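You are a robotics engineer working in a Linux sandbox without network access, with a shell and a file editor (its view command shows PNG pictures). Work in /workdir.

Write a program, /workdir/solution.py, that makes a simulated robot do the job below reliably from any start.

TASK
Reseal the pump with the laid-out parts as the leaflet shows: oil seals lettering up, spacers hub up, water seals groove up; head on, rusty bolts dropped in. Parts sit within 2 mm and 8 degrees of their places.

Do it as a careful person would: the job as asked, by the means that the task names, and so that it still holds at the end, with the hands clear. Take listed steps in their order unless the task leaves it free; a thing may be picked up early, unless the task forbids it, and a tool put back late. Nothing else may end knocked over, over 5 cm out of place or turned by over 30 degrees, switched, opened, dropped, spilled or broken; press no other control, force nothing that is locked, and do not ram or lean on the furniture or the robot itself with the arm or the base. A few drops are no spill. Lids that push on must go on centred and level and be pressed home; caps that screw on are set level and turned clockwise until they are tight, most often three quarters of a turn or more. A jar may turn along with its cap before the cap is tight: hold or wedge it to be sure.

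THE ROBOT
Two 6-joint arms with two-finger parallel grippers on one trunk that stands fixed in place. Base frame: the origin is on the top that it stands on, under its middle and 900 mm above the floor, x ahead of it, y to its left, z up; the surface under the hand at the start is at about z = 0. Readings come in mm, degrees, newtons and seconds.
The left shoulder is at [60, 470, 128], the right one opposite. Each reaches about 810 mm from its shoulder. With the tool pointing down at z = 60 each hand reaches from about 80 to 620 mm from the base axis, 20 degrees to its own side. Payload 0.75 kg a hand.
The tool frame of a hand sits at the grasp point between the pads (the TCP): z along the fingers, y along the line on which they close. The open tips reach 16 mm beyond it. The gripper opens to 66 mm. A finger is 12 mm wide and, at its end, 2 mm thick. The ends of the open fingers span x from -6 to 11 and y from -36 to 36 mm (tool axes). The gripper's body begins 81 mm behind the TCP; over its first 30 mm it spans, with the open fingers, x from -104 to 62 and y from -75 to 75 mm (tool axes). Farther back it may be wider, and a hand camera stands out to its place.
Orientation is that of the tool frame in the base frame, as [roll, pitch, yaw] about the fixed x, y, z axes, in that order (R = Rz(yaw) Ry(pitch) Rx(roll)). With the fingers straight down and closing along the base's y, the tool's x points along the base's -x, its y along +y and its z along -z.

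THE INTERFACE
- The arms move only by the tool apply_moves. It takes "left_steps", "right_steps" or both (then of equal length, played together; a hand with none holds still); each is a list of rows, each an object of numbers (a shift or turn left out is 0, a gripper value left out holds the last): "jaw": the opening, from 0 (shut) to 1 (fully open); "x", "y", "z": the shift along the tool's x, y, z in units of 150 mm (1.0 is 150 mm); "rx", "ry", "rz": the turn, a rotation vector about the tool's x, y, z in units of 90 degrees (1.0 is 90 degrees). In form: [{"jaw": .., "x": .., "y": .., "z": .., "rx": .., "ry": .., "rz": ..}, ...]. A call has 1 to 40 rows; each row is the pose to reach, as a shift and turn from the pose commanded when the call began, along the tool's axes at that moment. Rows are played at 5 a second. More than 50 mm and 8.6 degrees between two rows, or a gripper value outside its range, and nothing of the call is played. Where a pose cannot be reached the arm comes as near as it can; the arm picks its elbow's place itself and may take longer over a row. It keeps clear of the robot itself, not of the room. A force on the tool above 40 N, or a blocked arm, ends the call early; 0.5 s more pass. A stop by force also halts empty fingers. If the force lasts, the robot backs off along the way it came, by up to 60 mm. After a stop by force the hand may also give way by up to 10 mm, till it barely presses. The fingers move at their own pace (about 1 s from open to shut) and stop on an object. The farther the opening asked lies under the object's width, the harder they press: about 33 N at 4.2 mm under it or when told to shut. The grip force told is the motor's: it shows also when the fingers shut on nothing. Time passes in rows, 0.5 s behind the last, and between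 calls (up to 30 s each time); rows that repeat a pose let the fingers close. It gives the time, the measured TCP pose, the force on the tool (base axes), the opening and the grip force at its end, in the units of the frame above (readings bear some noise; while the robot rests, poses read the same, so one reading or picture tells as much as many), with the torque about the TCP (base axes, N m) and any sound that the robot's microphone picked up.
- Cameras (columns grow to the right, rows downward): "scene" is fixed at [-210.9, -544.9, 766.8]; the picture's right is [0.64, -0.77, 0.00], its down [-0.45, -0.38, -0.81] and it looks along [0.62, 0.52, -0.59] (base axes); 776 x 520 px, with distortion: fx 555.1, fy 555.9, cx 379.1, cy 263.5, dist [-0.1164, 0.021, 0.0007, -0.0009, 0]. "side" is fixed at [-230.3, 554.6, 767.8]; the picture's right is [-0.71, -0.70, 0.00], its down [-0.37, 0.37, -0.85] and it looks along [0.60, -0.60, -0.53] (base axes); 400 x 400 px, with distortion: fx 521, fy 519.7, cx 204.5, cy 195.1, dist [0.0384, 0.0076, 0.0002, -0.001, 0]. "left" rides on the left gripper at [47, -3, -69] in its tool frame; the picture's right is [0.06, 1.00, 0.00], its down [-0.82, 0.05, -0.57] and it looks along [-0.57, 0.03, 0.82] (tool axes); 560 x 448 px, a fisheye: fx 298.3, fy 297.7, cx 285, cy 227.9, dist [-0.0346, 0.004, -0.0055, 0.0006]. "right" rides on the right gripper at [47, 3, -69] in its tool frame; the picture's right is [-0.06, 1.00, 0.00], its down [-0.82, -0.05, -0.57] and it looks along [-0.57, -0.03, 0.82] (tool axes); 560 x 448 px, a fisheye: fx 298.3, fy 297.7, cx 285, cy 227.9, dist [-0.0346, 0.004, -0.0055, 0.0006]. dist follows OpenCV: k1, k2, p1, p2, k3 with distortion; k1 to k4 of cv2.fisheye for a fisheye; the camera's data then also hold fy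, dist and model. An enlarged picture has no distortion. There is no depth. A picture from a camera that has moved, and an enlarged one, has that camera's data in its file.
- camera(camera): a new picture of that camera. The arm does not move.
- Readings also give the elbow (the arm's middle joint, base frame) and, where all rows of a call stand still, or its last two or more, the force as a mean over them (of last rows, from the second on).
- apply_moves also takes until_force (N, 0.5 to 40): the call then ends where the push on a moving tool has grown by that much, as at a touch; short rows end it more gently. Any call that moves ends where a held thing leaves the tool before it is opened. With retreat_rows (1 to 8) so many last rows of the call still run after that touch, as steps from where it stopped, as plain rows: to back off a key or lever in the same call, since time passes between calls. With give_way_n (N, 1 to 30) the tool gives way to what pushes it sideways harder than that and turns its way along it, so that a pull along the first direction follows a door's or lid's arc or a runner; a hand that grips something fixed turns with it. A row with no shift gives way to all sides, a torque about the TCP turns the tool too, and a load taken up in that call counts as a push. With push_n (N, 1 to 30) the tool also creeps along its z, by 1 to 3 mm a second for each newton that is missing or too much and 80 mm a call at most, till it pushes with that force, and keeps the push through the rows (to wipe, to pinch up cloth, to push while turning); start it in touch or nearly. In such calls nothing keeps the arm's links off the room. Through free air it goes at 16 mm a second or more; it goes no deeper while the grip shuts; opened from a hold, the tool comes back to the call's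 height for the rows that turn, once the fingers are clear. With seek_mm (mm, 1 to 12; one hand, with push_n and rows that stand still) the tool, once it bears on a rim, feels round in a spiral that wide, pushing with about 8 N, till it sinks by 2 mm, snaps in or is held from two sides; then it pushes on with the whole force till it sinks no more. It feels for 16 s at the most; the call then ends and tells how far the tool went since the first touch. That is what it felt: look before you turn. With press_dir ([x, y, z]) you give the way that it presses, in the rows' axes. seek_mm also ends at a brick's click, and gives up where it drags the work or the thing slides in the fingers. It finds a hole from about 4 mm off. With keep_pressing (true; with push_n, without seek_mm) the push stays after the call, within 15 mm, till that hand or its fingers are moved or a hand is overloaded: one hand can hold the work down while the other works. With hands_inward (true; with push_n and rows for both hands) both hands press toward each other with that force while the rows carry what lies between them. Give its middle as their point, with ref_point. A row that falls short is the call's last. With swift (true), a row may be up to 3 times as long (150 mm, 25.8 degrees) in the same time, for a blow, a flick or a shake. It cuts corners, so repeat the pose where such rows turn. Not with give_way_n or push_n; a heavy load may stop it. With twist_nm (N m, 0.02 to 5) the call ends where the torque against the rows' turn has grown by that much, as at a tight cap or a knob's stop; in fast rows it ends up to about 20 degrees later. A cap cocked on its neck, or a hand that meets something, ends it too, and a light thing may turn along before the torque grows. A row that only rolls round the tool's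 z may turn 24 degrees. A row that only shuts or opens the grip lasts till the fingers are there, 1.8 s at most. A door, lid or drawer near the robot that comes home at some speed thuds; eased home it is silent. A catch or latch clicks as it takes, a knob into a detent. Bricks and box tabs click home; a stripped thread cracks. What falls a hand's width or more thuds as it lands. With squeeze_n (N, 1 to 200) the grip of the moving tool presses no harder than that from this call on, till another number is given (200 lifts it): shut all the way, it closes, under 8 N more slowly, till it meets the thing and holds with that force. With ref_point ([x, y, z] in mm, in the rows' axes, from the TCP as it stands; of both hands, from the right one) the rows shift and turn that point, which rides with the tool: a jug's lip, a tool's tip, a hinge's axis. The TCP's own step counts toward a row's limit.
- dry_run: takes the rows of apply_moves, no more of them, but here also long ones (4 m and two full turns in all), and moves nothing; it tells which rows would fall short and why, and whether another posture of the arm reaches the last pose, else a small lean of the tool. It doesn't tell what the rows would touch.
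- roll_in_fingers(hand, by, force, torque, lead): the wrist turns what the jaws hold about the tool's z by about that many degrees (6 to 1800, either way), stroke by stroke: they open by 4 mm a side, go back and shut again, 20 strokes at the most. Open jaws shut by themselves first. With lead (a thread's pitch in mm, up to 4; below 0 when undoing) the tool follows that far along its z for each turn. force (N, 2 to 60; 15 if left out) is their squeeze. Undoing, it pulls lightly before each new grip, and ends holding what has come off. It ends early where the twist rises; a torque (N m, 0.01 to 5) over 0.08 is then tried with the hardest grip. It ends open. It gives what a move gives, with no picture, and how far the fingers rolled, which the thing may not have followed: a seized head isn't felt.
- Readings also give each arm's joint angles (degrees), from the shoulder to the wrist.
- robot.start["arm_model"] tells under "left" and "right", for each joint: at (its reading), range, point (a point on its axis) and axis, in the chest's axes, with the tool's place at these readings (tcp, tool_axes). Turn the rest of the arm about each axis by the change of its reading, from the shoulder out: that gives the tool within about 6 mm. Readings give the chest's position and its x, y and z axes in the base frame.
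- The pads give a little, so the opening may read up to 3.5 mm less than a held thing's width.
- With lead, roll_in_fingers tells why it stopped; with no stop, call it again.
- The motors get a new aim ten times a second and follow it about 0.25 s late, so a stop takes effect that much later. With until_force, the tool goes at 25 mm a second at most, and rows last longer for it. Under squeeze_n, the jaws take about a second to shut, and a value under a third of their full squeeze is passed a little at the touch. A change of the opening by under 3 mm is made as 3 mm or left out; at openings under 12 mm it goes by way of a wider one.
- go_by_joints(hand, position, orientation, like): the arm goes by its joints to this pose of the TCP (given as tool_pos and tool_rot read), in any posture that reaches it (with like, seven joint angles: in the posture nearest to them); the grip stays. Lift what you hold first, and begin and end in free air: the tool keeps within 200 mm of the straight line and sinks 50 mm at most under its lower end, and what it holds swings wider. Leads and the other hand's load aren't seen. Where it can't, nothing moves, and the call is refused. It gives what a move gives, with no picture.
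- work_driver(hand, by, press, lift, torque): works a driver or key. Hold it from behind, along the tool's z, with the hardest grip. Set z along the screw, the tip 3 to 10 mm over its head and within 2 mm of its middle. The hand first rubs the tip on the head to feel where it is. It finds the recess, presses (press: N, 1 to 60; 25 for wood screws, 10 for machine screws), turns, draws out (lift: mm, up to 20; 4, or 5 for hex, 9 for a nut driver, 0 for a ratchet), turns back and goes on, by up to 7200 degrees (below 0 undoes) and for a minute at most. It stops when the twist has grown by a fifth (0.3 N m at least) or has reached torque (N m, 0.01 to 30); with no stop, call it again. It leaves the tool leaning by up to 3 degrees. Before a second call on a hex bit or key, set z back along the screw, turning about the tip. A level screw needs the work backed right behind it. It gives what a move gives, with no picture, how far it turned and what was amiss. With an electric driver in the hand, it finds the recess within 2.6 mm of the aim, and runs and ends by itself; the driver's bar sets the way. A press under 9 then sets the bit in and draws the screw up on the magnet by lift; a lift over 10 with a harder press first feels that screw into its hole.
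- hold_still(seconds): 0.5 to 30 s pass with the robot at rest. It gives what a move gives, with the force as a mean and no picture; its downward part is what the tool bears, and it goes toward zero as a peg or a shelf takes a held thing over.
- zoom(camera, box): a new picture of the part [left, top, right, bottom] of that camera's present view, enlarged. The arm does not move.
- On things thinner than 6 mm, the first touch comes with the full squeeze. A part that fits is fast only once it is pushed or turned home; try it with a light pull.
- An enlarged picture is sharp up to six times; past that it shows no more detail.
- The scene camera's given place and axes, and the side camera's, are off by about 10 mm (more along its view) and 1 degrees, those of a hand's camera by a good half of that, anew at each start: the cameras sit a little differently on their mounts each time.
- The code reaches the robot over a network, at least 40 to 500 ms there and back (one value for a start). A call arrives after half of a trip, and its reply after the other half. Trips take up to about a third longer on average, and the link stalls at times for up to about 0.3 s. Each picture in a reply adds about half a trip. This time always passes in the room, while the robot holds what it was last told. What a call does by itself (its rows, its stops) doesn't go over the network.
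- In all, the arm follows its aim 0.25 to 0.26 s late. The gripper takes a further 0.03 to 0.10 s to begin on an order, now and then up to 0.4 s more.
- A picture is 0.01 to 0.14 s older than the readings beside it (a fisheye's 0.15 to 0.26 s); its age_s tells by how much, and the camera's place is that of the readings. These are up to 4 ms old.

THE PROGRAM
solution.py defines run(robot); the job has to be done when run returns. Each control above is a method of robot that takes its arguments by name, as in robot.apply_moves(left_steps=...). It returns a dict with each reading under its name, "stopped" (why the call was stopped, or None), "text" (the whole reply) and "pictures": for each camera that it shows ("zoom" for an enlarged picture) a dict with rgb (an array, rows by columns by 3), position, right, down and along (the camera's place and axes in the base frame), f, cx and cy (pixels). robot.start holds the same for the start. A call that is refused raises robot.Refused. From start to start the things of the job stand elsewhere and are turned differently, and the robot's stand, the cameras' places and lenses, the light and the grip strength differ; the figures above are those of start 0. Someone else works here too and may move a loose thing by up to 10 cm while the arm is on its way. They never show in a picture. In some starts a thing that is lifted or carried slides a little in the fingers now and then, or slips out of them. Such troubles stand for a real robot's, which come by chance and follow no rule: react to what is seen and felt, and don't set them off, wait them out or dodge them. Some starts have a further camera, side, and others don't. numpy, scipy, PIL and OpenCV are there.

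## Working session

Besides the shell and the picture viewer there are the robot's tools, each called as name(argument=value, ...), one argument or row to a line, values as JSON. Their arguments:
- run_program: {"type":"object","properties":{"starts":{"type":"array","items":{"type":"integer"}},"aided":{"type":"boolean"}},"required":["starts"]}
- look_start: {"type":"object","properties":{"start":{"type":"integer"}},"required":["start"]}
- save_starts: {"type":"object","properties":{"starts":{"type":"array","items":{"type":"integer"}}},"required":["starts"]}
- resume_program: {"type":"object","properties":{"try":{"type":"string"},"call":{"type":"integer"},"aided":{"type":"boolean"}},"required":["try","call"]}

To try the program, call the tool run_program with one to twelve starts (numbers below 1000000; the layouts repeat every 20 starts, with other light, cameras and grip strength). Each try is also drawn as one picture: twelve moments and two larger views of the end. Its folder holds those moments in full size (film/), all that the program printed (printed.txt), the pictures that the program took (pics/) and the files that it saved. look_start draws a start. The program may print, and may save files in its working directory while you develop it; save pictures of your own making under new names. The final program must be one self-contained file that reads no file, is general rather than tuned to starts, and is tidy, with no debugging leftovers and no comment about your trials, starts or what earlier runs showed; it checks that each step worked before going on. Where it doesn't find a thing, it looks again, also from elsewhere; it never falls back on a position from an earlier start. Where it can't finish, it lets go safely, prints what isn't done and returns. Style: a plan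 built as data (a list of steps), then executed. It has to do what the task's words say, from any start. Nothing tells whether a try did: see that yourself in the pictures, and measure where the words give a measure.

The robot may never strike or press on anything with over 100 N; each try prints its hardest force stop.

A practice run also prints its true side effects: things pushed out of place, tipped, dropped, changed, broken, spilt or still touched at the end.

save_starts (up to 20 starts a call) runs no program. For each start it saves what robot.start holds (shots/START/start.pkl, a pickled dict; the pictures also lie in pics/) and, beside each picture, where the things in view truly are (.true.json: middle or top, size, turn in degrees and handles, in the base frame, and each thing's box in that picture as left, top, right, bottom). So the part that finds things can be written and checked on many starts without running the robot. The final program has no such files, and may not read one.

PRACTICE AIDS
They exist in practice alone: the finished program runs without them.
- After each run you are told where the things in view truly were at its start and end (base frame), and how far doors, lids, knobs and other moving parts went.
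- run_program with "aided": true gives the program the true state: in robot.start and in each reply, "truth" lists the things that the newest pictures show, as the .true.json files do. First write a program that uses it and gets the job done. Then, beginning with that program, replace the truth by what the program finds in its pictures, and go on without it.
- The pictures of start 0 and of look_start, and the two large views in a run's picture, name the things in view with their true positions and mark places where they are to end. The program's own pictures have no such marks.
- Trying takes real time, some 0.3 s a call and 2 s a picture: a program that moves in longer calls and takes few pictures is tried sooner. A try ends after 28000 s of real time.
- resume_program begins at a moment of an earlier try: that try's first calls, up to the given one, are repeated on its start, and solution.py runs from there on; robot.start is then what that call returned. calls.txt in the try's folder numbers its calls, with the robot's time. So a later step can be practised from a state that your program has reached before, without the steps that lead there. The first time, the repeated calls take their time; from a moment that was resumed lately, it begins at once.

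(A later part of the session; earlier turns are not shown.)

```bash
cd /workdir; cat dev/src/e_see.py; cat dev/devlib.py
```

```text
# ---------------------------------------------------------------- seeing the parts from close by

LEVEL = np.eye(3)
FIXED = 0.01
LOW_VIEW = 45.0  # degrees from straight above


def lying_bolt(middle, way):
    """The pose of a bolt on the bench whose head lies toward a heading from its middle."""
    rot = rot_z(way) @ rot_y(87)
    return Pose(middle + 17 * rot[:, 2], rot)


def resting(kind, spot, way):
    """The pose of a ring or bolt that lies at a spot of the bench top."""
    return lying_bolt(spot + 4.1 * UP, way) if kind == "bolt" else Pose(spot, rot_z(way))


def middle_of(kind, pose):
    return pose({"bolt": -17, "head": 24}.get(kind, 3) * UP)


def lying_outline(shape, pose, picture, feet=False):
    """A ring on the bench; seen from low down, a seal's flanks tell its distance and that it is no washer."""
    whole, eye = ring_outline(shape, pose, picture, feet), pose.inv()(picture.camera.p)
    if shape.endswith("spacer") or angle_between(eye, UP) < LOW_VIEW:
        return whole
    wall = np.linspace(*TUBES[shape][0, 0], 6)[2:5]
    flanks = [side for r, z in wall for side in tube_flanks(r + 0.08, z - 0.5, z + 0.5, eye, 4, contrast=1)]
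    return Outline.join([whole, Outline.join(flanks, pose)])


def see_ring(picture, shape, rough, reach):
    """A ring that lies on the bench, level or with one side propped on something."""
    def fitted(start, tilt, reaches):
        return Fit([picture], outline, start, (2, 2, 2, tilt, tilt, FIXED), LEVEL, reaches, yellow)

    def match(roughs):
        pose, _ = best_match(picture, partial(outline, feet=True), roughs, reach, 3, yellow=yellow)
        if angle_between(eye - rough.p, UP) > LOW_VIEW:
            pose.p = eye + unit(pose.p - eye) * norm(rough.p - eye)
        return pose

    outline, yellow, eye = partial(lying_outline, shape), float(shape.endswith("spacer")), picture.camera.p
    start = match([Pose(rough.p, LEVEL)])
    level, tilted = fitted(start, 1, (14, 8, 5, 3)), [fitted(start, 8, (18, 14, 10, 8, 5, 3))]
    if max(level.share, tilted[0].share) < 0.72:
        propped = [Pose(rough.p + 0.15 * tilt * UP, turn(np.cross(UP, low) * tilt))
                   for tilt in (9, 18) for low in spokes(10)]
        tilted.append(fitted(match(propped), 6, (14, 10, 8, 5, 3)))
    return max([level] + tilted, key=lambda fit: fit.share + 0.06 * (fit is level))


def face_shades(picture, pose, radii, z):
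    """Logarithms of the brightness on circles round a ring's axis: radius by angle."""
    points = pose(np.multiply.outer(radii, spokes(216)) + z * UP)
    return np.log(picture.sample(cv2.GaussianBlur(picture.gray(), (0, 0), 1.1), picture.project(points)) + 3)


def groove_depth(picture, pose):
    """How much darker the middle of a seal's face is than its inner lip."""
    lip, middle = (face_shades(picture, pose, radii, 4.9).mean(0) for radii in ((6.6, 6.9), (8.2, 8.5, 8.8)))
    return float(np.median(lip - middle))


def lettering(picture, pose):
    """How strongly the eight lettered panels of an oil seal show on a ring's face."""
    shade = face_shades(picture, pose, np.linspace(7.7, 8.9, 5), 4.5).mean(0)
    ripple = np.clip(shade - ndimage.median_filter(shade, 31, mode="wrap"), -0.5, 0.5)
    return float(abs(np.fft.rfft(ripple)[8])) * 2 / len(ripple)


def see_seal(picture, rough, reach):
    """The fit and the kind of a dark ring on the bench; a plain washer has no kind."""
    water = see_ring(picture, "water seal", rough, reach)
    if water.share_of(3) > 0.7 and groove_depth(picture, water.pose) > 0.3:
        return water, "water seal"
    oil = see_ring(picture, "oil seal", rough, reach)
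    return oil, "oil seal" if lettering(picture, oil.pose) > 0.1 else None


def brassiness(pictures, place):
    """How yellow a spacer is beside the bench top, over the views that are free of glare."""
    radii, values = np.arange(7, 23, 0.7), []
    for picture in pictures:
        uv = picture.project(place + 3 * UP + np.multiply.outer(radii, spokes(48)))
        if (25 < angle_between(picture.camera.p - place, UP) < 70 and picture.shows(uv).all()
                and picture.sample(picture.arm.open_view, uv).all()):
            rgb = picture.sample(picture.rgb.astype(np.float32), uv)
            yellow = np.log((rgb[..., 1] + 4) / (rgb[..., 2] + 4))
            yellow = (yellow - np.median(yellow[radii > 17]))[radii < 13.5]
            brass = (yellow > 0.2) & (rgb[radii < 13.5].max(2) < 250)
            if brass.mean() > 0.4:
                values.append(np.median(yellow[brass]))
    return float(np.mean(values)) if values else math.nan


def see_bolt(picture, rough, reach):
    way, middle = heading(rough.rot[:, 2]), middle_of("bolt", rough)
    roughs = [lying_bolt(middle, way + back + d) for back in (0, 180) for d in range(-9, 10, 3)]
    start, _ = best_match(picture, bolt_outline, roughs, reach, 4)
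    start = Fit([picture], bolt_outline, start, (2, 2, 1.5, 1, 1, 5)).pose
    return Fit([picture], bolt_outline, start, (2, 2, 1.2, 1.2, 1.2, 5), reaches=(6, 4, 3))


def see_head(picture, rough, reach, turns=range(-6, 7, 2)):
    """The standing head, and how clearly its fifth boss tells which way round it is."""
    start, _ = best_match(picture, head_outline, [Pose(rough.p, rot_z(d) @ rough.rot) for d in turns], reach, 2, yellow=1)
    fits = [Fit([picture], head_outline, Pose(start.p, rot_z(back) @ start.rot), (3, 3, 2, 0.3, 0.3, 3),
                reaches=(8, 6, 4, 3), yellow=1, least=0.04) for back in (0, 180)]
    return max(fits, key=lambda fit: fit.evidence(4)), abs(fits[0].evidence(4) - fits[1].evidence(4))


def see_held_head(picture, hold):
    """The head between the fingers: it can slide down and swivel about the line on which they close."""
    rough, fits = picture.tool @ hold, []
    for slid in (1, 5, 9, 13, 17, -3):
        fits.append(Fit([picture], head_outline, rough.shifted(-slid * UP), (1, 1.5, 2, 2, 1, 1.5), rough.rot,
                        (14, 10, 8, 6, 4, 3), 1, 0.04))
        if fits[-1].share > 0.68:
            break
    return max(fits, key=lambda fit: fit.share)


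def see_pump(pictures, rough, reach):
    roughs = [Pose(rough.p, rot_z(d) @ rough.rot) for d in range(-4, 5, 2)]
    start, _ = best_match(pictures[-1], pump_outline, roughs, reach, 2)
    return Fit(pictures, pump_outline, start, (3, 3, 3, 0.2, 0.2, 2), reaches=(10, 8, 6, 4, 3), least=0.03)


def see_held_ring(picture, shape, hold, plunger=None):
    """A ring between the fingers: it can slide along them and swivel about the line on which they close."""
    tool, yellow = picture.tool, float(shape.endswith("spacer"))
    squash = max(0.0, 1 - (picture.jaw + 0.3) / 21) if shape.endswith("water seal") else 0.0

    def outline(pose, picture):
        whole = ring_outline(shape, pose, picture, plunger=plunger)
        whole.points = whole.points - squash * np.outer((whole.points - pose.p) @ tool.rot[:, 1], tool.rot[:, 1])
        return whole

    roughs = [tool @ Pose(hold.p + z * UP, rot_y(tilt) @ hold.rot) for z in (-2, 0, 2) for tilt in (-12, 0, 12)]
    slid = tool.inv() @ best_match(picture, outline, roughs, 2.5, 3, yellow=yellow)[0]
    slid.p[1] = hold.p[1]
    fits = [Fit([picture], outline, tool @ start, (1.5, 0.5, 1.2, 1.5, 6, FIXED), tool.rot, reaches, yellow)
            for start, reaches in ((hold, (24, 18, 14, 10, 8, 5, 3)), (slid, (12, 10, 8, 5, 3)))]
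    return fits[int(fits[1].share > fits[0].share + 0.03)]


def see_held_bolt(picture, hold):
    """A bolt whose head is between the fingers; as it can swivel there, its two ends are sought apart."""
    def outline(pose, picture, groups=(0, 1, 2, 3)):
        whole = Outline.join([bolt_outline(pose, picture), Outline.join([circle(3 * UP, 4.6, 32, group=1)], pose)])
        whole.contrast = whole.contrast * (whole.group != 1)
        whole.visible = whole.visible & np.isin(whole.group, groups)
        return whole

    def sight(groups, z, reach):
        point = rough(z * UP)
        scale = picture.focal[0] / norm(point - eye)
        scores, shifts = shift_scores(picture, outline(rough, picture, groups), reach * scale, 3)
        scores = scores - 0.12 * np.hypot(*np.meshgrid(shifts, shifts)) / (reach * scale)
        row, column = np.unravel_index(scores.argmax(), scores.shape)
        return picture.camera.rot @ picture.rays(picture.project(point) + [shifts[column], shifts[row]])

    rough, eye = picture.tool @ hold, picture.camera.p
    head, ray = sight([1], 0, 4) * norm(rough.p - eye), sight([2, 3], -BOLT_LENGTH, 7)
    tip = ray * (ray @ head + math.sqrt(max(BOLT_LENGTH ** 2 - norm(np.cross(ray, head)) ** 2, 0)))
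    start = Pose(eye + head, swing(rough.rot[:, 2], head - tip) @ rough.rot)
    return Fit([picture], outline, start, (0.8, 0.6, 0.8, 2, 2, 2), picture.tool.rot, (7, 5, 3))


def see_boss(picture, rough, reach):
    """The top of one of the head's bosses, with its hole."""
    start, _ = best_match(picture, boss_outline, [Pose(rough, LEVEL)], reach, 2, yellow=1)
    return Fit([picture], boss_outline, start, (1, 1, 0.7, FIXED, FIXED, FIXED), reaches=(8, 6, 4, 3), yellow=1, least=0.04)


def steel_share(picture, point, offsets, dark=0):
    """How many spots near a point (mm toward the camera, sideways and up) show steel, not brass or its glare."""
    spots = point + np.array(list(product(*offsets))) @ rot_z(heading(picture.camera.p - point)).T
    light, yellow = picture.sample(edge_channels(picture), picture.project(spots)[None])[0].T
    return float(np.mean((yellow < 0.14) & (light < 150) | (light < dark)))


def covers_far_side(picture, boss):
    """Whether a bolt hides the far side of a boss's top; in the shade it mirrors the brass."""
    return steel_share(picture, boss, ((-5.5, -4.5), (-1.2, 0, 1.2), [0]), 45) > 0.6


def shank_in_boss(picture, boss):
    """Whether a bolt's shank covers the far side of a boss's top and leaves its near side free."""
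    note("shank", covers_far_side(picture, boss), steel_share(picture, boss, ((4.8, 5.6), (-1.2, 0, 1.2), [0])))
    return covers_far_side(picture, boss) and steel_share(picture, boss, ((4.8, 5.6), (-1.2, 0, 1.2), [0])) < 0.4


def see_dropped_bolt(picture, boss):
    """Whether a boss is "empty", or its bolt is "standing" on the pump's top or is "down"."""
    (down, lead), (standing, rival) = (
        best_match(picture, partial(filled_boss_outline, height), [Pose(boss, LEVEL)], 4, 2, yellow=1)
        for height in (0, STANDING_HEIGHT))
    note("standing", lead, rival)
    if not covers_far_side(picture, (down if lead > rival else standing).p):
        return "empty"
    return "down" if lead > rival + 0.18 else "standing"


def see_plunger(picture, top, floor, slides):
    """The top of a plunger that may have slid by any of these heights; rings hide it up to a floor."""
    def outline(pose, picture):
        return plunger_outline(pose, picture, min(10.0, pose.p[2] - floor))

    start, _ = best_match(picture, outline, [Pose(top + z * UP, LEVEL) for z in slides], 1.0, 2)
    return Fit([picture], outline, start, (0.7, 0.7, 0.2 * np.ptp(slides) + 0.1, FIXED, FIXED, FIXED),
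               reaches=(8, 6, 4, 3), least=0.03)


def see_threaded_ring(picture, shape, top, seat):
    """A ring on a plunger: level at any height down to its seat, or hanging askew from the plunger's top."""
    outline, yellow = partial(ring_outline, shape, plunger=top), float(shape == "spacer")
    level = [Pose(np.r_[top[:2], z], LEVEL) for z in np.arange(seat - 1, top[2] + 1, 0.7)]
    askew = [Pose(top + 0.7 * low - (1 + 0.07 * tilt) * UP, turn(np.cross(UP, low) * tilt))
             for tilt in (7, 14, 21, 28, 35) for low in spokes(16)]
    starts = [best_match(picture, outline, roughs, reach, 2, yellow=yellow)[0]
              for roughs, reach in ((level, 0.6), (askew, 2.5))]
    fits = [Fit([picture], outline, start, (0.8, 0.8, 3, 6, 6, FIXED), reaches=(12, 10, 8, 6, 4, 3), yellow=yellow)
            for start in starts]
    return fits[int(fits[1].share > fits[0].share + 0.03)]
import sys, pickle, time, os, glob, types, builtins, json
import numpy as np
np.set_printoptions(suppress=True,linewidth=200,precision=2)
def source(): return '\n\n'.join(open(f).read().rstrip()+'\n' for f in sorted(glob.glob('/workdir/dev/src/*.py')))
def load():
    m=types.ModuleType('sol'); src=source(); fn='/tmp/sol_%d.py'%(hash(src)%10**8); open(fn,'w').write(src); exec(compile(src,fn,'exec'),m.__dict__); sys.modules['sol']=m; return m
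class TimeUp(BaseException): pass
class Proxy:
    """logs every call to log.pkl (a stream)"""
    def __init__(s,robot):
        s._r=robot; s.start=robot.start; s.Refused=robot.Refused; s._f=open('log.pkl','wb'); s.n=0; s._dump(('start',{},robot.start)); s.out=open('out.txt','w')
    def _dump(s,e):
        import cv2
        n,k,r=e; r=dict(r)
        if r.get('pictures'): r['pictures']={c:dict(p,rgb=cv2.imencode('.png',p['rgb'],[cv2.IMWRITE_PNG_COMPRESSION,1])[1]) for c,p in r['pictures'].items()}
        pickle.dump((n,k,r),s._f); s._f.flush()
    def say(s,*a): builtins.print('[%d]'%s.n,*a,file=s.out,flush=True)
    def __getattr__(s,name):
        def f(**k):
            if time.time()>s.__dict__.get('deadline',1e99): raise TimeUp()
            t=time.time(); r=getattr(s._r,name)(**k); s.n+=1; s._dump((name,k,dict(r,real=time.time()-t)))
            if r.get('stopped'): s.say('STOPPED',r['stopped'])
            return r
        return f
def readlog(run):
    import cv2
    f=open(f'/workdir/runs/{run}/log.pkl','rb'); L=[]
    while True:
        try: L.append(pickle.load(f))
        except Exception: break
    return L
def dec(r):
    import cv2
    r=dict(r)
    if r.get('pictures'): r['pictures']={c:dict(p,rgb=cv2.imdecode(p['rgb'],1)) for c,p in r['pictures'].items()}
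    return r
class Fake:
    def __init__(s,L): s.start=dec(L[0][2]); s.Refused=Exception
def rebuild(S,run,upto=None):
    """arms and pictures of a logged run (pictures carry .n, the call number)"""
    L=readlog(run); rb=Fake(L); arms={h:S.Arm(rb,h) for h in S.HANDS}; P=[]
    for n,(name,k,r) in enumerate(L[:upto]):
        if n==0: continue
        if 'left_tool_pos' in r:
            for a in arms.values(): a.note(r)
        if name in('camera','zoom') and k['camera'] in arms:
            p=S.Picture(list(dec(r)['pictures'].values())[0],arms[k['camera']]); p.n=n; P.append(p)
    return L,arms,P
def truth(i):
    T={}
    for c in ['scene','left','right','side']:
        for th in json.load(open(f'/workdir/shots/{i%20}/pics/000_{c}.true.json'))['things']: T[(th['name'],tuple(th['centre']))]=th
    return list(T.values())
def calibrated(S,run,upto=None):
    """rebuild + calibration from the first 20 survey pictures, cached"""
    L,arms,P=rebuild(S,run,upto); f=f'/workdir/runs/{run}/cal.pkl'
    if not os.path.exists(f):
        sv=[]
        for h in S.HANDS: sv+=[p for p in P if p.arm is arms[h] and p.dist is not None][:len(S.SURVEY)]
        X=S.calibrate(list(arms.values()),sv); savecal(arms.values(),f,X)
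    loadcal(S,arms.values(),f)
    for p in P: p.locate()
    for a in arms.values():
        own=[p for p in P if p.arm is a and p.dist is not None][:len(S.SURVEY)]
        if len(own)==len(S.SURVEY): a.open_view=S.open_view(own)
    return L,arms,P
def savecal(arms,f,X=None):
    pickle.dump(dict({a.hand:(a.offset,a.mount.p,a.mount.rot,a.given_mount.p,a.given_mount.rot,a.given_bias) for a in arms},X=X),open(f,'wb'))
def loadcal(S,arms,f):
    C=pickle.load(open(f,'rb'))
    for a in arms:
        c=C[a.hand]; a.offset=c[0]; a.mount=S.Pose(c[1],c[2]); a.given_mount=S.Pose(c[3],c[4]); a.given_bias=c[5]
    return C.get('X')
def show(ims,out='/tmp/m.png',cols=2,scale=1.0):
    sys.path.insert(0,'/workdir'); from mont import mont
    mont([np.ascontiguousarray(np.clip(i[...,::-1] if i.ndim==3 else i,0,255).astype(np.uint8)) for i in ims],out,cols,scale)
def gam(im,g=0.55): return (255*(np.clip(im,0,255)/255.)**g).astype(np.uint8)
def draw(p,outs,g=0.55,im=None,col=(0,255,0),sc=1):
    import cv2
    if im is None:
        im=gam(p.rgb,g).copy()
        if sc!=1: im=cv2.resize(im,None,fx=sc,fy=sc,interpolation=cv2.INTER_CUBIC)
    for o in (outs if isinstance(outs,list) else [outs]):
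        for u,v in zip(p.project(o.points),o.visible):
            if v and np.abs(u).max()<3000: cv2.circle(im,tuple(np.int32(((u+0.5)*sc-0.5)*8).tolist()),8,col,-1,cv2.LINE_AA,3)
    return im
def commands(S,L,hand):
    """commanded pose after each call, None where unknown"""
    from scipy.spatial.transform import Rotation
    out=[]; c=None
    for name,k,r in L:
        if name=='go_by_joints' and k['hand']==hand: c=S.Pose(k['position'],Rotation.from_euler('xyz',k['orientation'],degrees=True).as_matrix())
        if name=='apply_moves' and hand+'_steps' in k and c is not None:
            w=k[hand+'_steps'][-1]; c=c@S.Pose(150*np.array([w[a] for a in 'xyz']),S.turn(90*np.array([w['r'+a] for a in 'xyz'])))
            if r['stopped'] or 'out of reach' in r['text']: c=None
        out.append(c)
    return out
def fmt(a):
    if isinstance(a,(float,np.floating)): return '%.2f'%a
    if isinstance(a,(list,tuple)): return '['+' '.join(map(fmt,a))+']'
    return str(a)
def begin(S,robot):
    r=Proxy(robot); S.note=lambda *a: r.say(*map(fmt,a)); return r
def checkpoint(w,r,tag):
    for a in w.arms: a.robot=None
    pickle.dump(w,open('ck_%s.pkl'%tag,'wb'))
    for a in w.arms: a.robot=r
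    r.say('CHECKPOINT',tag)
def restore(S,r,run,tag):
    w=pickle.load(open(f'/workdir/runs/{run}/ck_{tag}.pkl','rb'))
    for a in w.arms: a.robot=r
    savecal(w.arms,'cal.pkl')
    return w
def which():
    import re
    return int(re.search(r'start(\d+)',os.getcwd())[1])
```

```bash
cd /workdir; cat dev/src/h_handle.py; grep -n "" runs/040_start72/out.txt | sed -n '/RESULT bolt 2/,$p' | cut -c1-200 | head -120
```

```text
# ---------------------------------------------------------------- picking up and putting down

# A spacer is taken by its hub, the fingertips resting on its flange. A water seal is too soft for a
# squeeze: the fingers are set a little under its width.
Grip = namedtuple("Grip", "width opening level top squeeze")
GRIPS = {"oil seal": Grip(20.0, 29, 0.2, 1.0, 12), "water seal": Grip(21.0, 30, 0.2, 1.0, None),
         "spacer": Grip(18.5, 23, 2.9, 4.5, 15), "upturned spacer": Grip(25.9, 35, 0.2, 5.0, 12),
         "bolt": Grip(10.0, 19, 0.0, 0.0, FULL_SQUEEZE)}
FITTING_LEANS = {"ring": range(-10, 6, 5), "bolt": [-35]}
CARRYING_LEANS = range(-45, 11, 5)
TURNING_LEANS = (-45, 37)  # a ring that is taken at the one stands on its edge at the other
ROLL_WAY, ROLL_DROP, ROLL_SQUEEZE = 22.0, 11.0, 4.5
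HELD, WELL_SEEN = 0.3, 0.5  # shares of a held part's outline


def grip_of(part):
    return GRIPS.get(part.shape) or GRIPS[part.kind]


def grasp_pose(part, yaw, lean, roll=0.0):
    """The tool's pose for taking a part, with the lower corner of the fingertips at their level."""
    rot, sine = turn(roll * rot_z(yaw)[:, 0]) @ attitude(yaw, lean), math.sin(math.radians(lean))
    if part.kind == "bolt":
        return pose_at(part.pose.p + 0.1 * abs(roll) * UP, TIP + (-3 * sine, 0, -5.4 + 3.3 * abs(sine)), rot)
    shift = 4.8 * np.clip(-sine / 0.57, -1, 1)
    level = grip_of(part).level + (6 - abs(shift)) * abs(sine)
    axis = part.pose.rot[:, 2] if angle_between(part.pose.rot[:, 2], UP) > 7 else UP
    return pose_at(part.pose.p + level * axis, TIP + shift * EX, swing(UP, axis) @ rot)


def load_points(part):
    """The lowest points of a held part, in the tool's frame."""
    return part.hold(np.outer((0, -BOLT_LENGTH), UP) if part.kind == "bolt" else 13 * spokes(4))


def suits_fitting(part):
    """Whether a part points the right way in the fingers."""
    x, y, z = -part.hold.rot[:, 2]
    if part.kind == "bolt":
        return x < 0 and 0.4 < z < 0.85 and abs(y) < 0.25
    return abs(x) < 0.3 and abs(y) < 0.1 and not part.upturned


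class Handler(Workcell):
    """Takes rings and bolts from the bench and moves them on it."""

    def best_grasp(self, part, arms, leans):
        """Cost, arm, yaw, lean and roll of the best way to take a part; None if there is none."""
        clearance = Clearance(self.bench, grip_of(part).width + 9, part)
        yaws, rolls = range(-180, 180, 10), [0]
        if part.kind == "bolt":
            yaws = [heading(-part.pose.rot[:, 2])]
            if leans is CARRYING_LEANS:
                yaws, rolls, leans = yaws + [yaws[0] + 180], range(-18, 19, 6), range(-45, 31, 5)
        options = []
        for arm, yaw, lean, roll in product(arms, yaws, leans, rolls):
            pose = grasp_pose(part, yaw, lean, roll)
            cost = arm.strain(arm.joints(pose)) + 0.12 * abs(lean) + 0.7 * abs(roll)
            options.append((cost, pose, arm, yaw, lean, roll))
        best = cheapest(options, lambda option: clearance.cost(option[1]))
        return best and (best[0],) + best[2:]

    def relocate(self, part, picture, reach=7):
        """Find a part on the bench anew in a close picture; a spacer's outline tells which way up it is."""
        if part.kind.endswith("spacer"):
            fit, other = (see_ring(picture, shape, part.pose, reach) for shape in ("spacer", "upturned spacer"))
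            part.upturned = other.share > max(fit.share + 0.15, 0.55)
            fit = other if part.upturned else fit
        elif part.kind == "bolt":
            fit = see_bolt(picture, part.pose, reach)
        else:
            fit = see_ring(picture, part.shape, part.pose, reach)
        note("relocate", part.kind, fit.pose.p, fit.pose.p - part.pose.p, angle_between(fit.pose.rot[:, 2], UP), fit.share, part.upturned)
        if fit.share < 0.45:
            raise Lost("the %s is not where it lay" % part.kind)
        part.pose = fit.pose

    def hover(self, part, arm, *angles):
        """Look at a part from just behind the pose in which it is taken."""
        goal = grasp_pose(part, *angles)
        back = goal.rot @ unit(arm.mount.p - TIP)
        self.go(arm, goal.shifted(min(22 / back[2], 36) * back), grip_of(part).width + 16)
        self.relocate(part, arm.zoom(part.middle, 30 if part.kind == "bolt" else 22))

    def straddle(self, part, arm, goal):
        """Lower the open fingers round a part. They come down on an arc, so they aim at the part's top."""
        opening, top = grip_of(part).opening, grip_of(part).top
        aim, level = goal.shifted(top * UP), goal(TIP)[2]
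        arm.follow([(arm.above(aim, 11 - top / 2), 12, True)], opening)
        arm.align(TIP, aim(TIP), 0.8)
        arm.lower(TIP, level - 0.8 * (part.kind == "bolt"), urges=1)
        if part.shape == "spacer" and arm.true_pose()(TIP)[2] > level + 3.2:
            note("on the hub", arm.true_pose()(TIP) - goal(TIP))
            arm.lower(TIP, level + 9)  # a finger stands on the hub: open wider and push the hub to the middle
            arm.grip(opening + 7)
            arm.lower(TIP, level + 2.6)
            arm.grip(opening - 1.5)
            arm.lower(TIP, level, urges=1)

    def pick(self, part, arm, yaw, lean, roll):
        """Take a part from the bench; gives how well it is seen in the fingers."""
        if part.kind == "bolt":
            yaw += wrap(2 * (heading(part.pose.rot[:, 2]) - yaw)) / 2
        goal = grasp_pose(part, yaw, lean, roll)
        self.straddle(part, arm, goal)
        note("down", arm.true_pose()(TIP) - goal(TIP), arm.hand, yaw, lean, roll)
        if part.kind == "bolt":  # the fingertips on the bench tell its depth in the picture
            sight, higher = arm.true_pose()(arm.mount.p) - part.pose.p, arm.true_pose()(TIP)[2] - goal(TIP)[2]
            part.pose = part.pose.shifted(sight / sight[2] * np.clip(0.8 * higher - 0.2, -1, 2.5))
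        elif self.bench.under(self.bench.room(part), part.pose.p) < 24:
            note("relaxed")
            arm.relax()  # a finger that pressed on a small thing would flick it away as it closes
        return self.take(part, arm)

    def close_on(self, part, arm):
        width, opening, _, _, squeeze = grip_of(part)
        if squeeze:
            return arm.grip(0, squeeze)
        for under in (1.3, 1.8, 2.4):
            arm.grip(width - under)
            if arm.jaw < width - 0.5:
                return
            arm.grip(opening)

    def take(self, part, arm):
        """Close the fingers on a part that is between them and lift it; gives how surely it is held.

        The opening tells that a bolt is held by its head; a ring is looked at.
        """
        self.close_on(part, arm)
        taken_at = arm.true_pose()
        part.hold = taken_at.inv() @ part.pose
        part.hold.p[1] = TIP[1]
        part.first_hold = part.hold
        arm.move(taken_at.shifted(5 * UP), taken_at.shifted(20 * UP), pace=5)
        share = float(self.is_gripped(part, arm))
        if share and part.kind != "bolt":
            share = self.measure_hold(part, arm, arm.zoom(arm.true_pose()(load_points(part)), 9))
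        if share < HELD:
            note("not held", part.kind, arm.jaw)
            if arm.jaw > 0.5:
                arm.move(taken_at.shifted(4 * UP), pace=5)
            self.release(part, arm)
        return share

    def is_gripped(self, part, arm):
        return arm.jaw > 0.72 * grip_of(part).width

    def check_held(self, part, arm):
        if not self.is_gripped(part, arm):
            part.hold = None
            raise Lost("the %s has slipped out of the fingers" % part.kind)

    def measure_hold(self, part, arm, picture, plunger=None):
        """Measure how a part sits in the fingers; gives how well it is seen."""
        if part.kind == "bolt":
            fit = see_held_bolt(picture, part.hold)
        else:
            fit = see_held_ring(picture, part.shape, part.hold, plunger)
        hold, share = picture.tool.inv() @ fit.pose, fit.share * self.is_gripped(part, arm)
        note("hold", part.kind, hold.p, hold.p - part.hold.p, angle_between(hold.rot[:, 2], part.hold.rot[:, 2]), fit.share, "jaw", arm.jaw)
        if share >= HELD:
            part.hold = hold
        return share

    def release(self, part, arm, rise=20.0):
        width, opening, _, _, _ = grip_of(part)
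        arm.grip(max(arm.jaw, width) + min(7, opening - width))
        part.hold = None
        arm.rise(rise, 6)

    def free_spot(self, part, arm):
        """The pose on the bench to which an arm can bring the part it holds and where the left hand takes it well."""
        room, clearance = self.bench.room(), Clearance(self.bench, grip_of(part).width + 9)
        bolt, here, unhold = part.kind == "bolt", arm.true_pose().p, part.hold.inv()

        def ease(option):
            laid = option[1]
            way = heading(-laid.pose.rot[:, 2]) if bolt else heading(laid.pose.p - self.left.kin.shoulder)
            pose, again = laid.pose @ unhold, grasp_pose(laid, way, -35 * bolt)
            cost = 0.5 * (arm.strain(arm.joints(pose)) + self.left.strain(self.left.joints(again)))
            return cost if cost == math.inf else cost + clearance.cost(pose) + clearance.cost(again)

        options = []
        for x, y in product(range(130, 500, 12), range(-60, 440, 12)):
            spot = vec(x, y, self.level)
            for way in range(0, 360, 30) if self.bench.under(room, spot) > 20 else ():
                laid = Part(part.kind, resting(part.kind, spot, way))
                gap = self.bench.under(room, laid.pose(np.outer((0, -17, -34) if bolt else (0,), UP))).min()
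                if gap > 20:
                    options.append((max(0, 38 - gap) + 0.03 * radial(spot - here), laid))
        best = cheapest(options, ease)
        return (best[1] if best else part).pose

    def put_down(self, part, arm):
        if part.kind == "bolt":  # if it has swivelled, the bench turns it back
            part.hold = part.first_hold
        laid = self.free_spot(part, arm)
        goal = laid @ part.hold.inv()
        self.go(arm, goal.shifted(12 * UP), load=load_points(part))
        arm.lower(TIP, goal(TIP)[2] - 1.5)
        part.pose = Pose(np.r_[arm.true_pose()(part.hold.p)[:2], laid.p[2]], laid.rot)
        note("put down", part.pose.p, (goal(TIP) - arm.true_pose()(TIP)))
        self.release(part, arm)

    def turn_over(self, part, arm):
        """Run a held ring edge first down onto the bench in a light grip: it swivels and tips over."""
        radius, z = TUBES[part.shape][0, 0].mean(0)
        middle = part.hold(z * UP)
        part.hold = pose_at(radius * UP, middle, attitude(0, TURNING_LEANS[1])).inv()
        laid = self.free_spot(part, arm)
        standing, way = laid @ part.hold.inv(), ROLL_WAY * laid.rot[:, 0]
        self.go(arm, standing.shifted(12 * UP - way), load=load_points(part))
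        self.check_held(part, arm)
        note("on edge", laid.p, heading(way), heading(laid.p - arm.kin.shoulder), arm.true_pose()(middle) - standing(middle) + way, arm.jaw, arm.q)
        arm.move(standing.shifted(3 * UP - way), standing.shifted(way - ROLL_DROP * UP), pace=2, rest=2,
                 squeeze_n=ROLL_SQUEEZE)
        note("rolled", (arm.true_pose()(middle) - standing(middle)) @ laid.rot, arm.jaw, arm.reading[arm.hand + "_ft_force"])
        part.pose = Pose(np.r_[arm.true_pose()(middle)[:2], laid.p[2]], LEVEL)
        arm.relax()
        self.release(part, arm)
        picture = self.view(part.middle, 125).zoom(part.middle, 30)
        self.relocate(part, picture, 14)
        if part.kind.endswith("seal"):
            part.upturned = see_seal(picture, part.pose, 3)[1] != part.kind
        note("TURNED", part.kind, part.upturned)

    def choose_grasp(self, part, moves):
        """The arm and its angles for fitting a part or turning it over, or else for moving it to a better spot."""
        if part.upturned:
            direct = self.best_grasp(part, self.arms, TURNING_LEANS[:1])
        else:
            direct = self.best_grasp(part, [self.left], FITTING_LEANS["bolt" if part.kind == "bolt" else "ring"])
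        if direct and direct[0] < 15 + 4 * (part.kind == "bolt") + 10 * moves:
            return direct[1:]
        carry = self.best_grasp(part, self.arms, CARRYING_LEANS)
        if carry is None:
            raise Blocked("no hand can take the %s" % part.kind)
        return (direct if direct and direct[0] < carry[0] + 15 else carry)[1:]

    def fetch(self, part):
        """Get a part into the left hand, held as it has to be for fitting."""
        for moves in range(8):
            grasp, axis, upturned = self.choose_grasp(part, moves), part.pose.rot[:, 2], part.upturned
            self.hover(part, *grasp)
            if axis @ part.pose.rot[:, 2] < 0 or part.upturned != upturned:  # it lies the other way round
                grasp = self.choose_grasp(part, moves)
                self.hover(part, *grasp)
            arm, lean, share = grasp[0], grasp[2], self.pick(part, *grasp)
            if share > WELL_SEEN and arm is self.left and suits_fitting(part):
                return
            if share >= HELD and part.upturned and lean == TURNING_LEANS[0]:
                self.turn_over(part, arm)
            elif share >= HELD:
                self.put_down(part, arm)
        raise Lost("the %s could not be gripped well" % part.kind)
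216:[546] RESULT bolt 2 down
217:[546] === STEP bolt in boss 4 t 1114 real 2208
218:[548] relocate bolt [370.41 127.03   6.91] [-2.57 -3.97  0.57] 87.82 0.61 False
219:[555] down [ 0.85 -0.57  0.91] left -181.55 -35 0
220:[559] hold bolt [ 4.99  0.35 12.7 ] [ 0.45 -0.15  0.01] 10.20 0.56 jaw 8.70
221:[559] boss 3 [-1.26 -0.65 -0.26] 1.00 [65 1] [ 53.59  -4.83 122.13 -55.15  85.69 -38.72]
222:[559] try 0 0 1.80 4.50
223:[561] tip [ 1.43 -2.16 -2.24]
224:[562] tip [ 1.97 -1.09 -2.43]
225:[563] tip [ 0.52  1.31 -2.68]
226:[564] tip [-1.76  2.91 -7.16]
227:[565] tip [ -2.43  -0.94 -12.88]
228:[566] shank True 1.00
229:[566] missed
230:[569] hold bolt [ 5.1   0.76 12.88] [0.1  0.41 0.18] 1.71 0.55 jaw 8.70
231:[569] boss 3 [-1.1   0.34 -0.  ] 0.48 [30 1] [ 40.77 -28.53 137.59 -49.57  50.42 -79.28]
232:[569] try 1 0 2.40 5.50
233:[575] tip [-0.95 -1.97 -7.28]
234:[576] tip [ -0.53   2.17 -10.42]
235:[577] tip [-0.38  0.69 -7.37]
236:[578] tip [ -1.1   -1.56 -12.72]
237:[579] shank True 0.83
238:[579] missed
239:[582] hold bolt [ 5.13  0.71 12.92] [ 0.03 -0.05  0.03] 2.48 0.65 jaw 8.70
240:[582] boss 3 [-0.94  0.89 -0.02] 0.68 [20 1] [ 33.83 -33.08 141.28 -44.4   38.71 -94.94]
241:[582] try 2 1.00 1.80 4.50
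242:[587] tip [ 0.54 -0.79 -3.46]
243:[588] tip [ 2.04 -0.68 -3.74]
244:[589] tip [ 0.73  3.28 -8.47]
245:[590] tip [ 0.7   2.58 -8.93]
246:[591] tip [  0.06  -0.88 -13.42]
247:[592] shank True 1.00
248:[592] missed
249:[595] hold bolt [ 4.99  0.36 12.85] [-0.14 -0.35 -0.07] 4.40 0.51 jaw 8.70
250:[595] boss 3 [-0.01 -0.7   0.11] 0.56 [15 -1] [  51.1   -11.38  125.28  -55.16   68.66 -101.85]
251:[595] try 3 -1.00 1.80 4.50
252:[600] tip [-2.29 -2.78 -5.24]
253:[601] tip [-0.99  0.35 -7.7 ]
254:[602] tip [-1.84  2.43 -6.1 ]
255:[603] tip [ -1.39   0.4  -13.29]
256:[604] shank True 1.00
257:[604] missed
258:[608] put down [399.74 145.67   6.34] [ 1.3  -1.69 -0.8 ]
259:[612] relocate bolt [399.8  145.93   6.98] [0.06 0.26 0.64] 87.54 0.64 False
260:[618] down [ 0.74 -1.5   0.54] left 1.13 -35 0
261:[622] hold bolt [ 6.1   0.59 10.98] [-0.11  0.09 -0.49] 9.33 0.65 jaw 8.70
262:[622] boss 3 [ 1.27 -1.07 -0.11] 1.00 [65 1] [ 53.91  -5.14 122.96 -55.04  85.57 -38.09]
263:[622] try 4 0 1.80 4.50
264:[624] tip [ 3.   -2.55 -0.97]
265:[625] tip [ 1.96 -1.4  -1.12]
266:[626] tip [ 1.88 -0.06 -1.6 ]
267:[627] tip [ 1.54 -0.72 -1.73]
268:[628] tip [ 6.93 -2.69 -3.31]
269:[628] missed
270:[631] hold bolt [ 6.48  0.09 11.  ] [ 0.38 -0.5   0.02] 9.07 0.46 jaw 8.70
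271:[631] boss 3 [0.45 1.34 0.01] 0.56 [45 1] [ 47.74 -21.06 133.23 -53.7   63.62 -59.04]
272:[631] try 5 0 2.40 5.50
273:[637] tip [ 0.21 -0.52 -5.53]
274:[638] tip [-0.8   0.96 -7.67]
275:[639] tip [-1.71 -0.06 -6.72]
276:[640] tip [ -1.23  -0.31 -11.53]
277:[641] shank True 1.00
278:[641] missed
279:[644] hold bolt [ 6.36  0.51 10.84] [-0.12  0.42 -0.15] 2.63 0.52 jaw 8.70
280:[644] boss 3 [ 0.23 -0.06 -0.02] 0.77 [65 1] [ 53.61  -4.47 122.52 -55.43  85.16 -38.28]
281:[644] try 6 1.00 1.80 4.50
282:[648] tip [ 2.17 -0.64 -1.9 ]
283:[649] tip [ 2.21 -0.46 -2.01]
284:[650] tip [ 2.34  1.54 -2.63]
285:[651] tip [-0.69  2.06 -7.14]
286:[652] tip [ -0.65   0.02 -10.83]
287:[653] shank True 1.00
288:[653] missed
289:[656] hold bolt [ 6.38  0.71 10.86] [0.01 0.2  0.02] 1.24 0.52 jaw 8.70
290:[656] boss 3 [-0.11  0.22  0.08] 0.76 [65 1] [ 54.03  -3.26 122.34 -56.27  86.92 -36.95]
291:[656] try 7 -1.00 1.80 4.50
292:[662] tip [-1.65 -1.33 -4.83]
293:[663] tip [-1.33  0.85 -6.92]
294:[664] tip [-1.9   1.02 -6.39]
295:[665] tip [ -1.76  -0.47 -11.26]
296:[666] shank True 1.00
297:[666] missed
298:[670] put down [411.62 144.69   6.34] [ 1.42 -0.69 -1.04]
299:[674] relocate bolt [411.29 145.07   7.65] [-0.33  0.38  1.31] 87.17 0.71 False
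300:[678] down [ 0.82 -1.39 -0.26] left 1.85 -35 0
301:[682] hold bolt [ 4.87  0.51 12.33] [ 0.08  0.01 -0.37] 9.89 0.59 jaw 8.70
302:[682] boss 3 [ 0.07  0.08 -0.13] 1.00 [65 1] [ 53.17  -4.78 121.71 -54.56  85.66 -39.73]
303:[682] try 8 0 1.80 4.50
304:[686] tip [ 2.31 -1.82 -1.8 ]
305:[687] tip [ 2.28 -1.27 -2.04]
306:[688] tip [-0.57  3.22 -3.19]
307:[689] tip [-1.42  2.23 -6.96]
308:[690] tip [ -2.25  -0.24 -11.03]
309:[691] shank True 1.00
310:[691] missed
311:[694] hold bolt [ 4.99  0.7  12.59] [0.11 0.19 0.26] 1.14 0.58 jaw 8.70
312:[694] boss 3 [-0.71  0.31 -0.03] 0.72 [45 1] [ 46.89 -21.19 132.33 -51.93  63.14 -61.48]
313:[694] try 9 0 2.40 5.50
314:[700] tip [-1.26 -1.93 -6.48]
315:[701] tip [-1.78 -0.73 -8.51]
316:[702] tip [ -0.71   1.87 -11.4 ]
317:[703] tip [-0.65  2.37 -7.16]
318:[704] tip [ -0.94  -1.79 -11.11]
319:[705] shank True 1.00
320:[705] missed
321:[708] hold bolt [ 4.85  0.7  12.82] [-0.13 -0.    0.23] 2.58 0.59 jaw 8.70
322:[708] boss 3 [-0.6   1.    0.06] 0.66 [20 1] [ 33.53 -32.95 141.27 -43.66  38.52 -95.7 ]
323:[708] try 10 1.00 1.80 4.50
324:[711] tip [-1.21 -2.28 -5.56]
325:[712] tip [ 0.55 -0.53 -8.65]
326:[713] tip [  1.6    3.08 -12.52]
327:[714] tip [ 1.17  2.96 -7.82]
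328:[715] tip [  0.6   -0.36 -12.46]
329:[716] shank True 1.00
330:[716] missed
331:[720] hold bolt [ 4.5   0.47 12.63] [-0.35 -0.23 -0.19] 6.22 0.56 jaw 8.70
332:[720] boss 3 [-0.69 -0.78  0.01] 0.56 [-55 -1] [  5.22 -32.07 141.83  42.66  38.5   92.19]
333:[720] try 11 -1.00 1.80 4.50
334:[726] tip [-1.95 -1.06 -6.1 ]
335:[727] tip [-1.5   0.57 -8.83]
```

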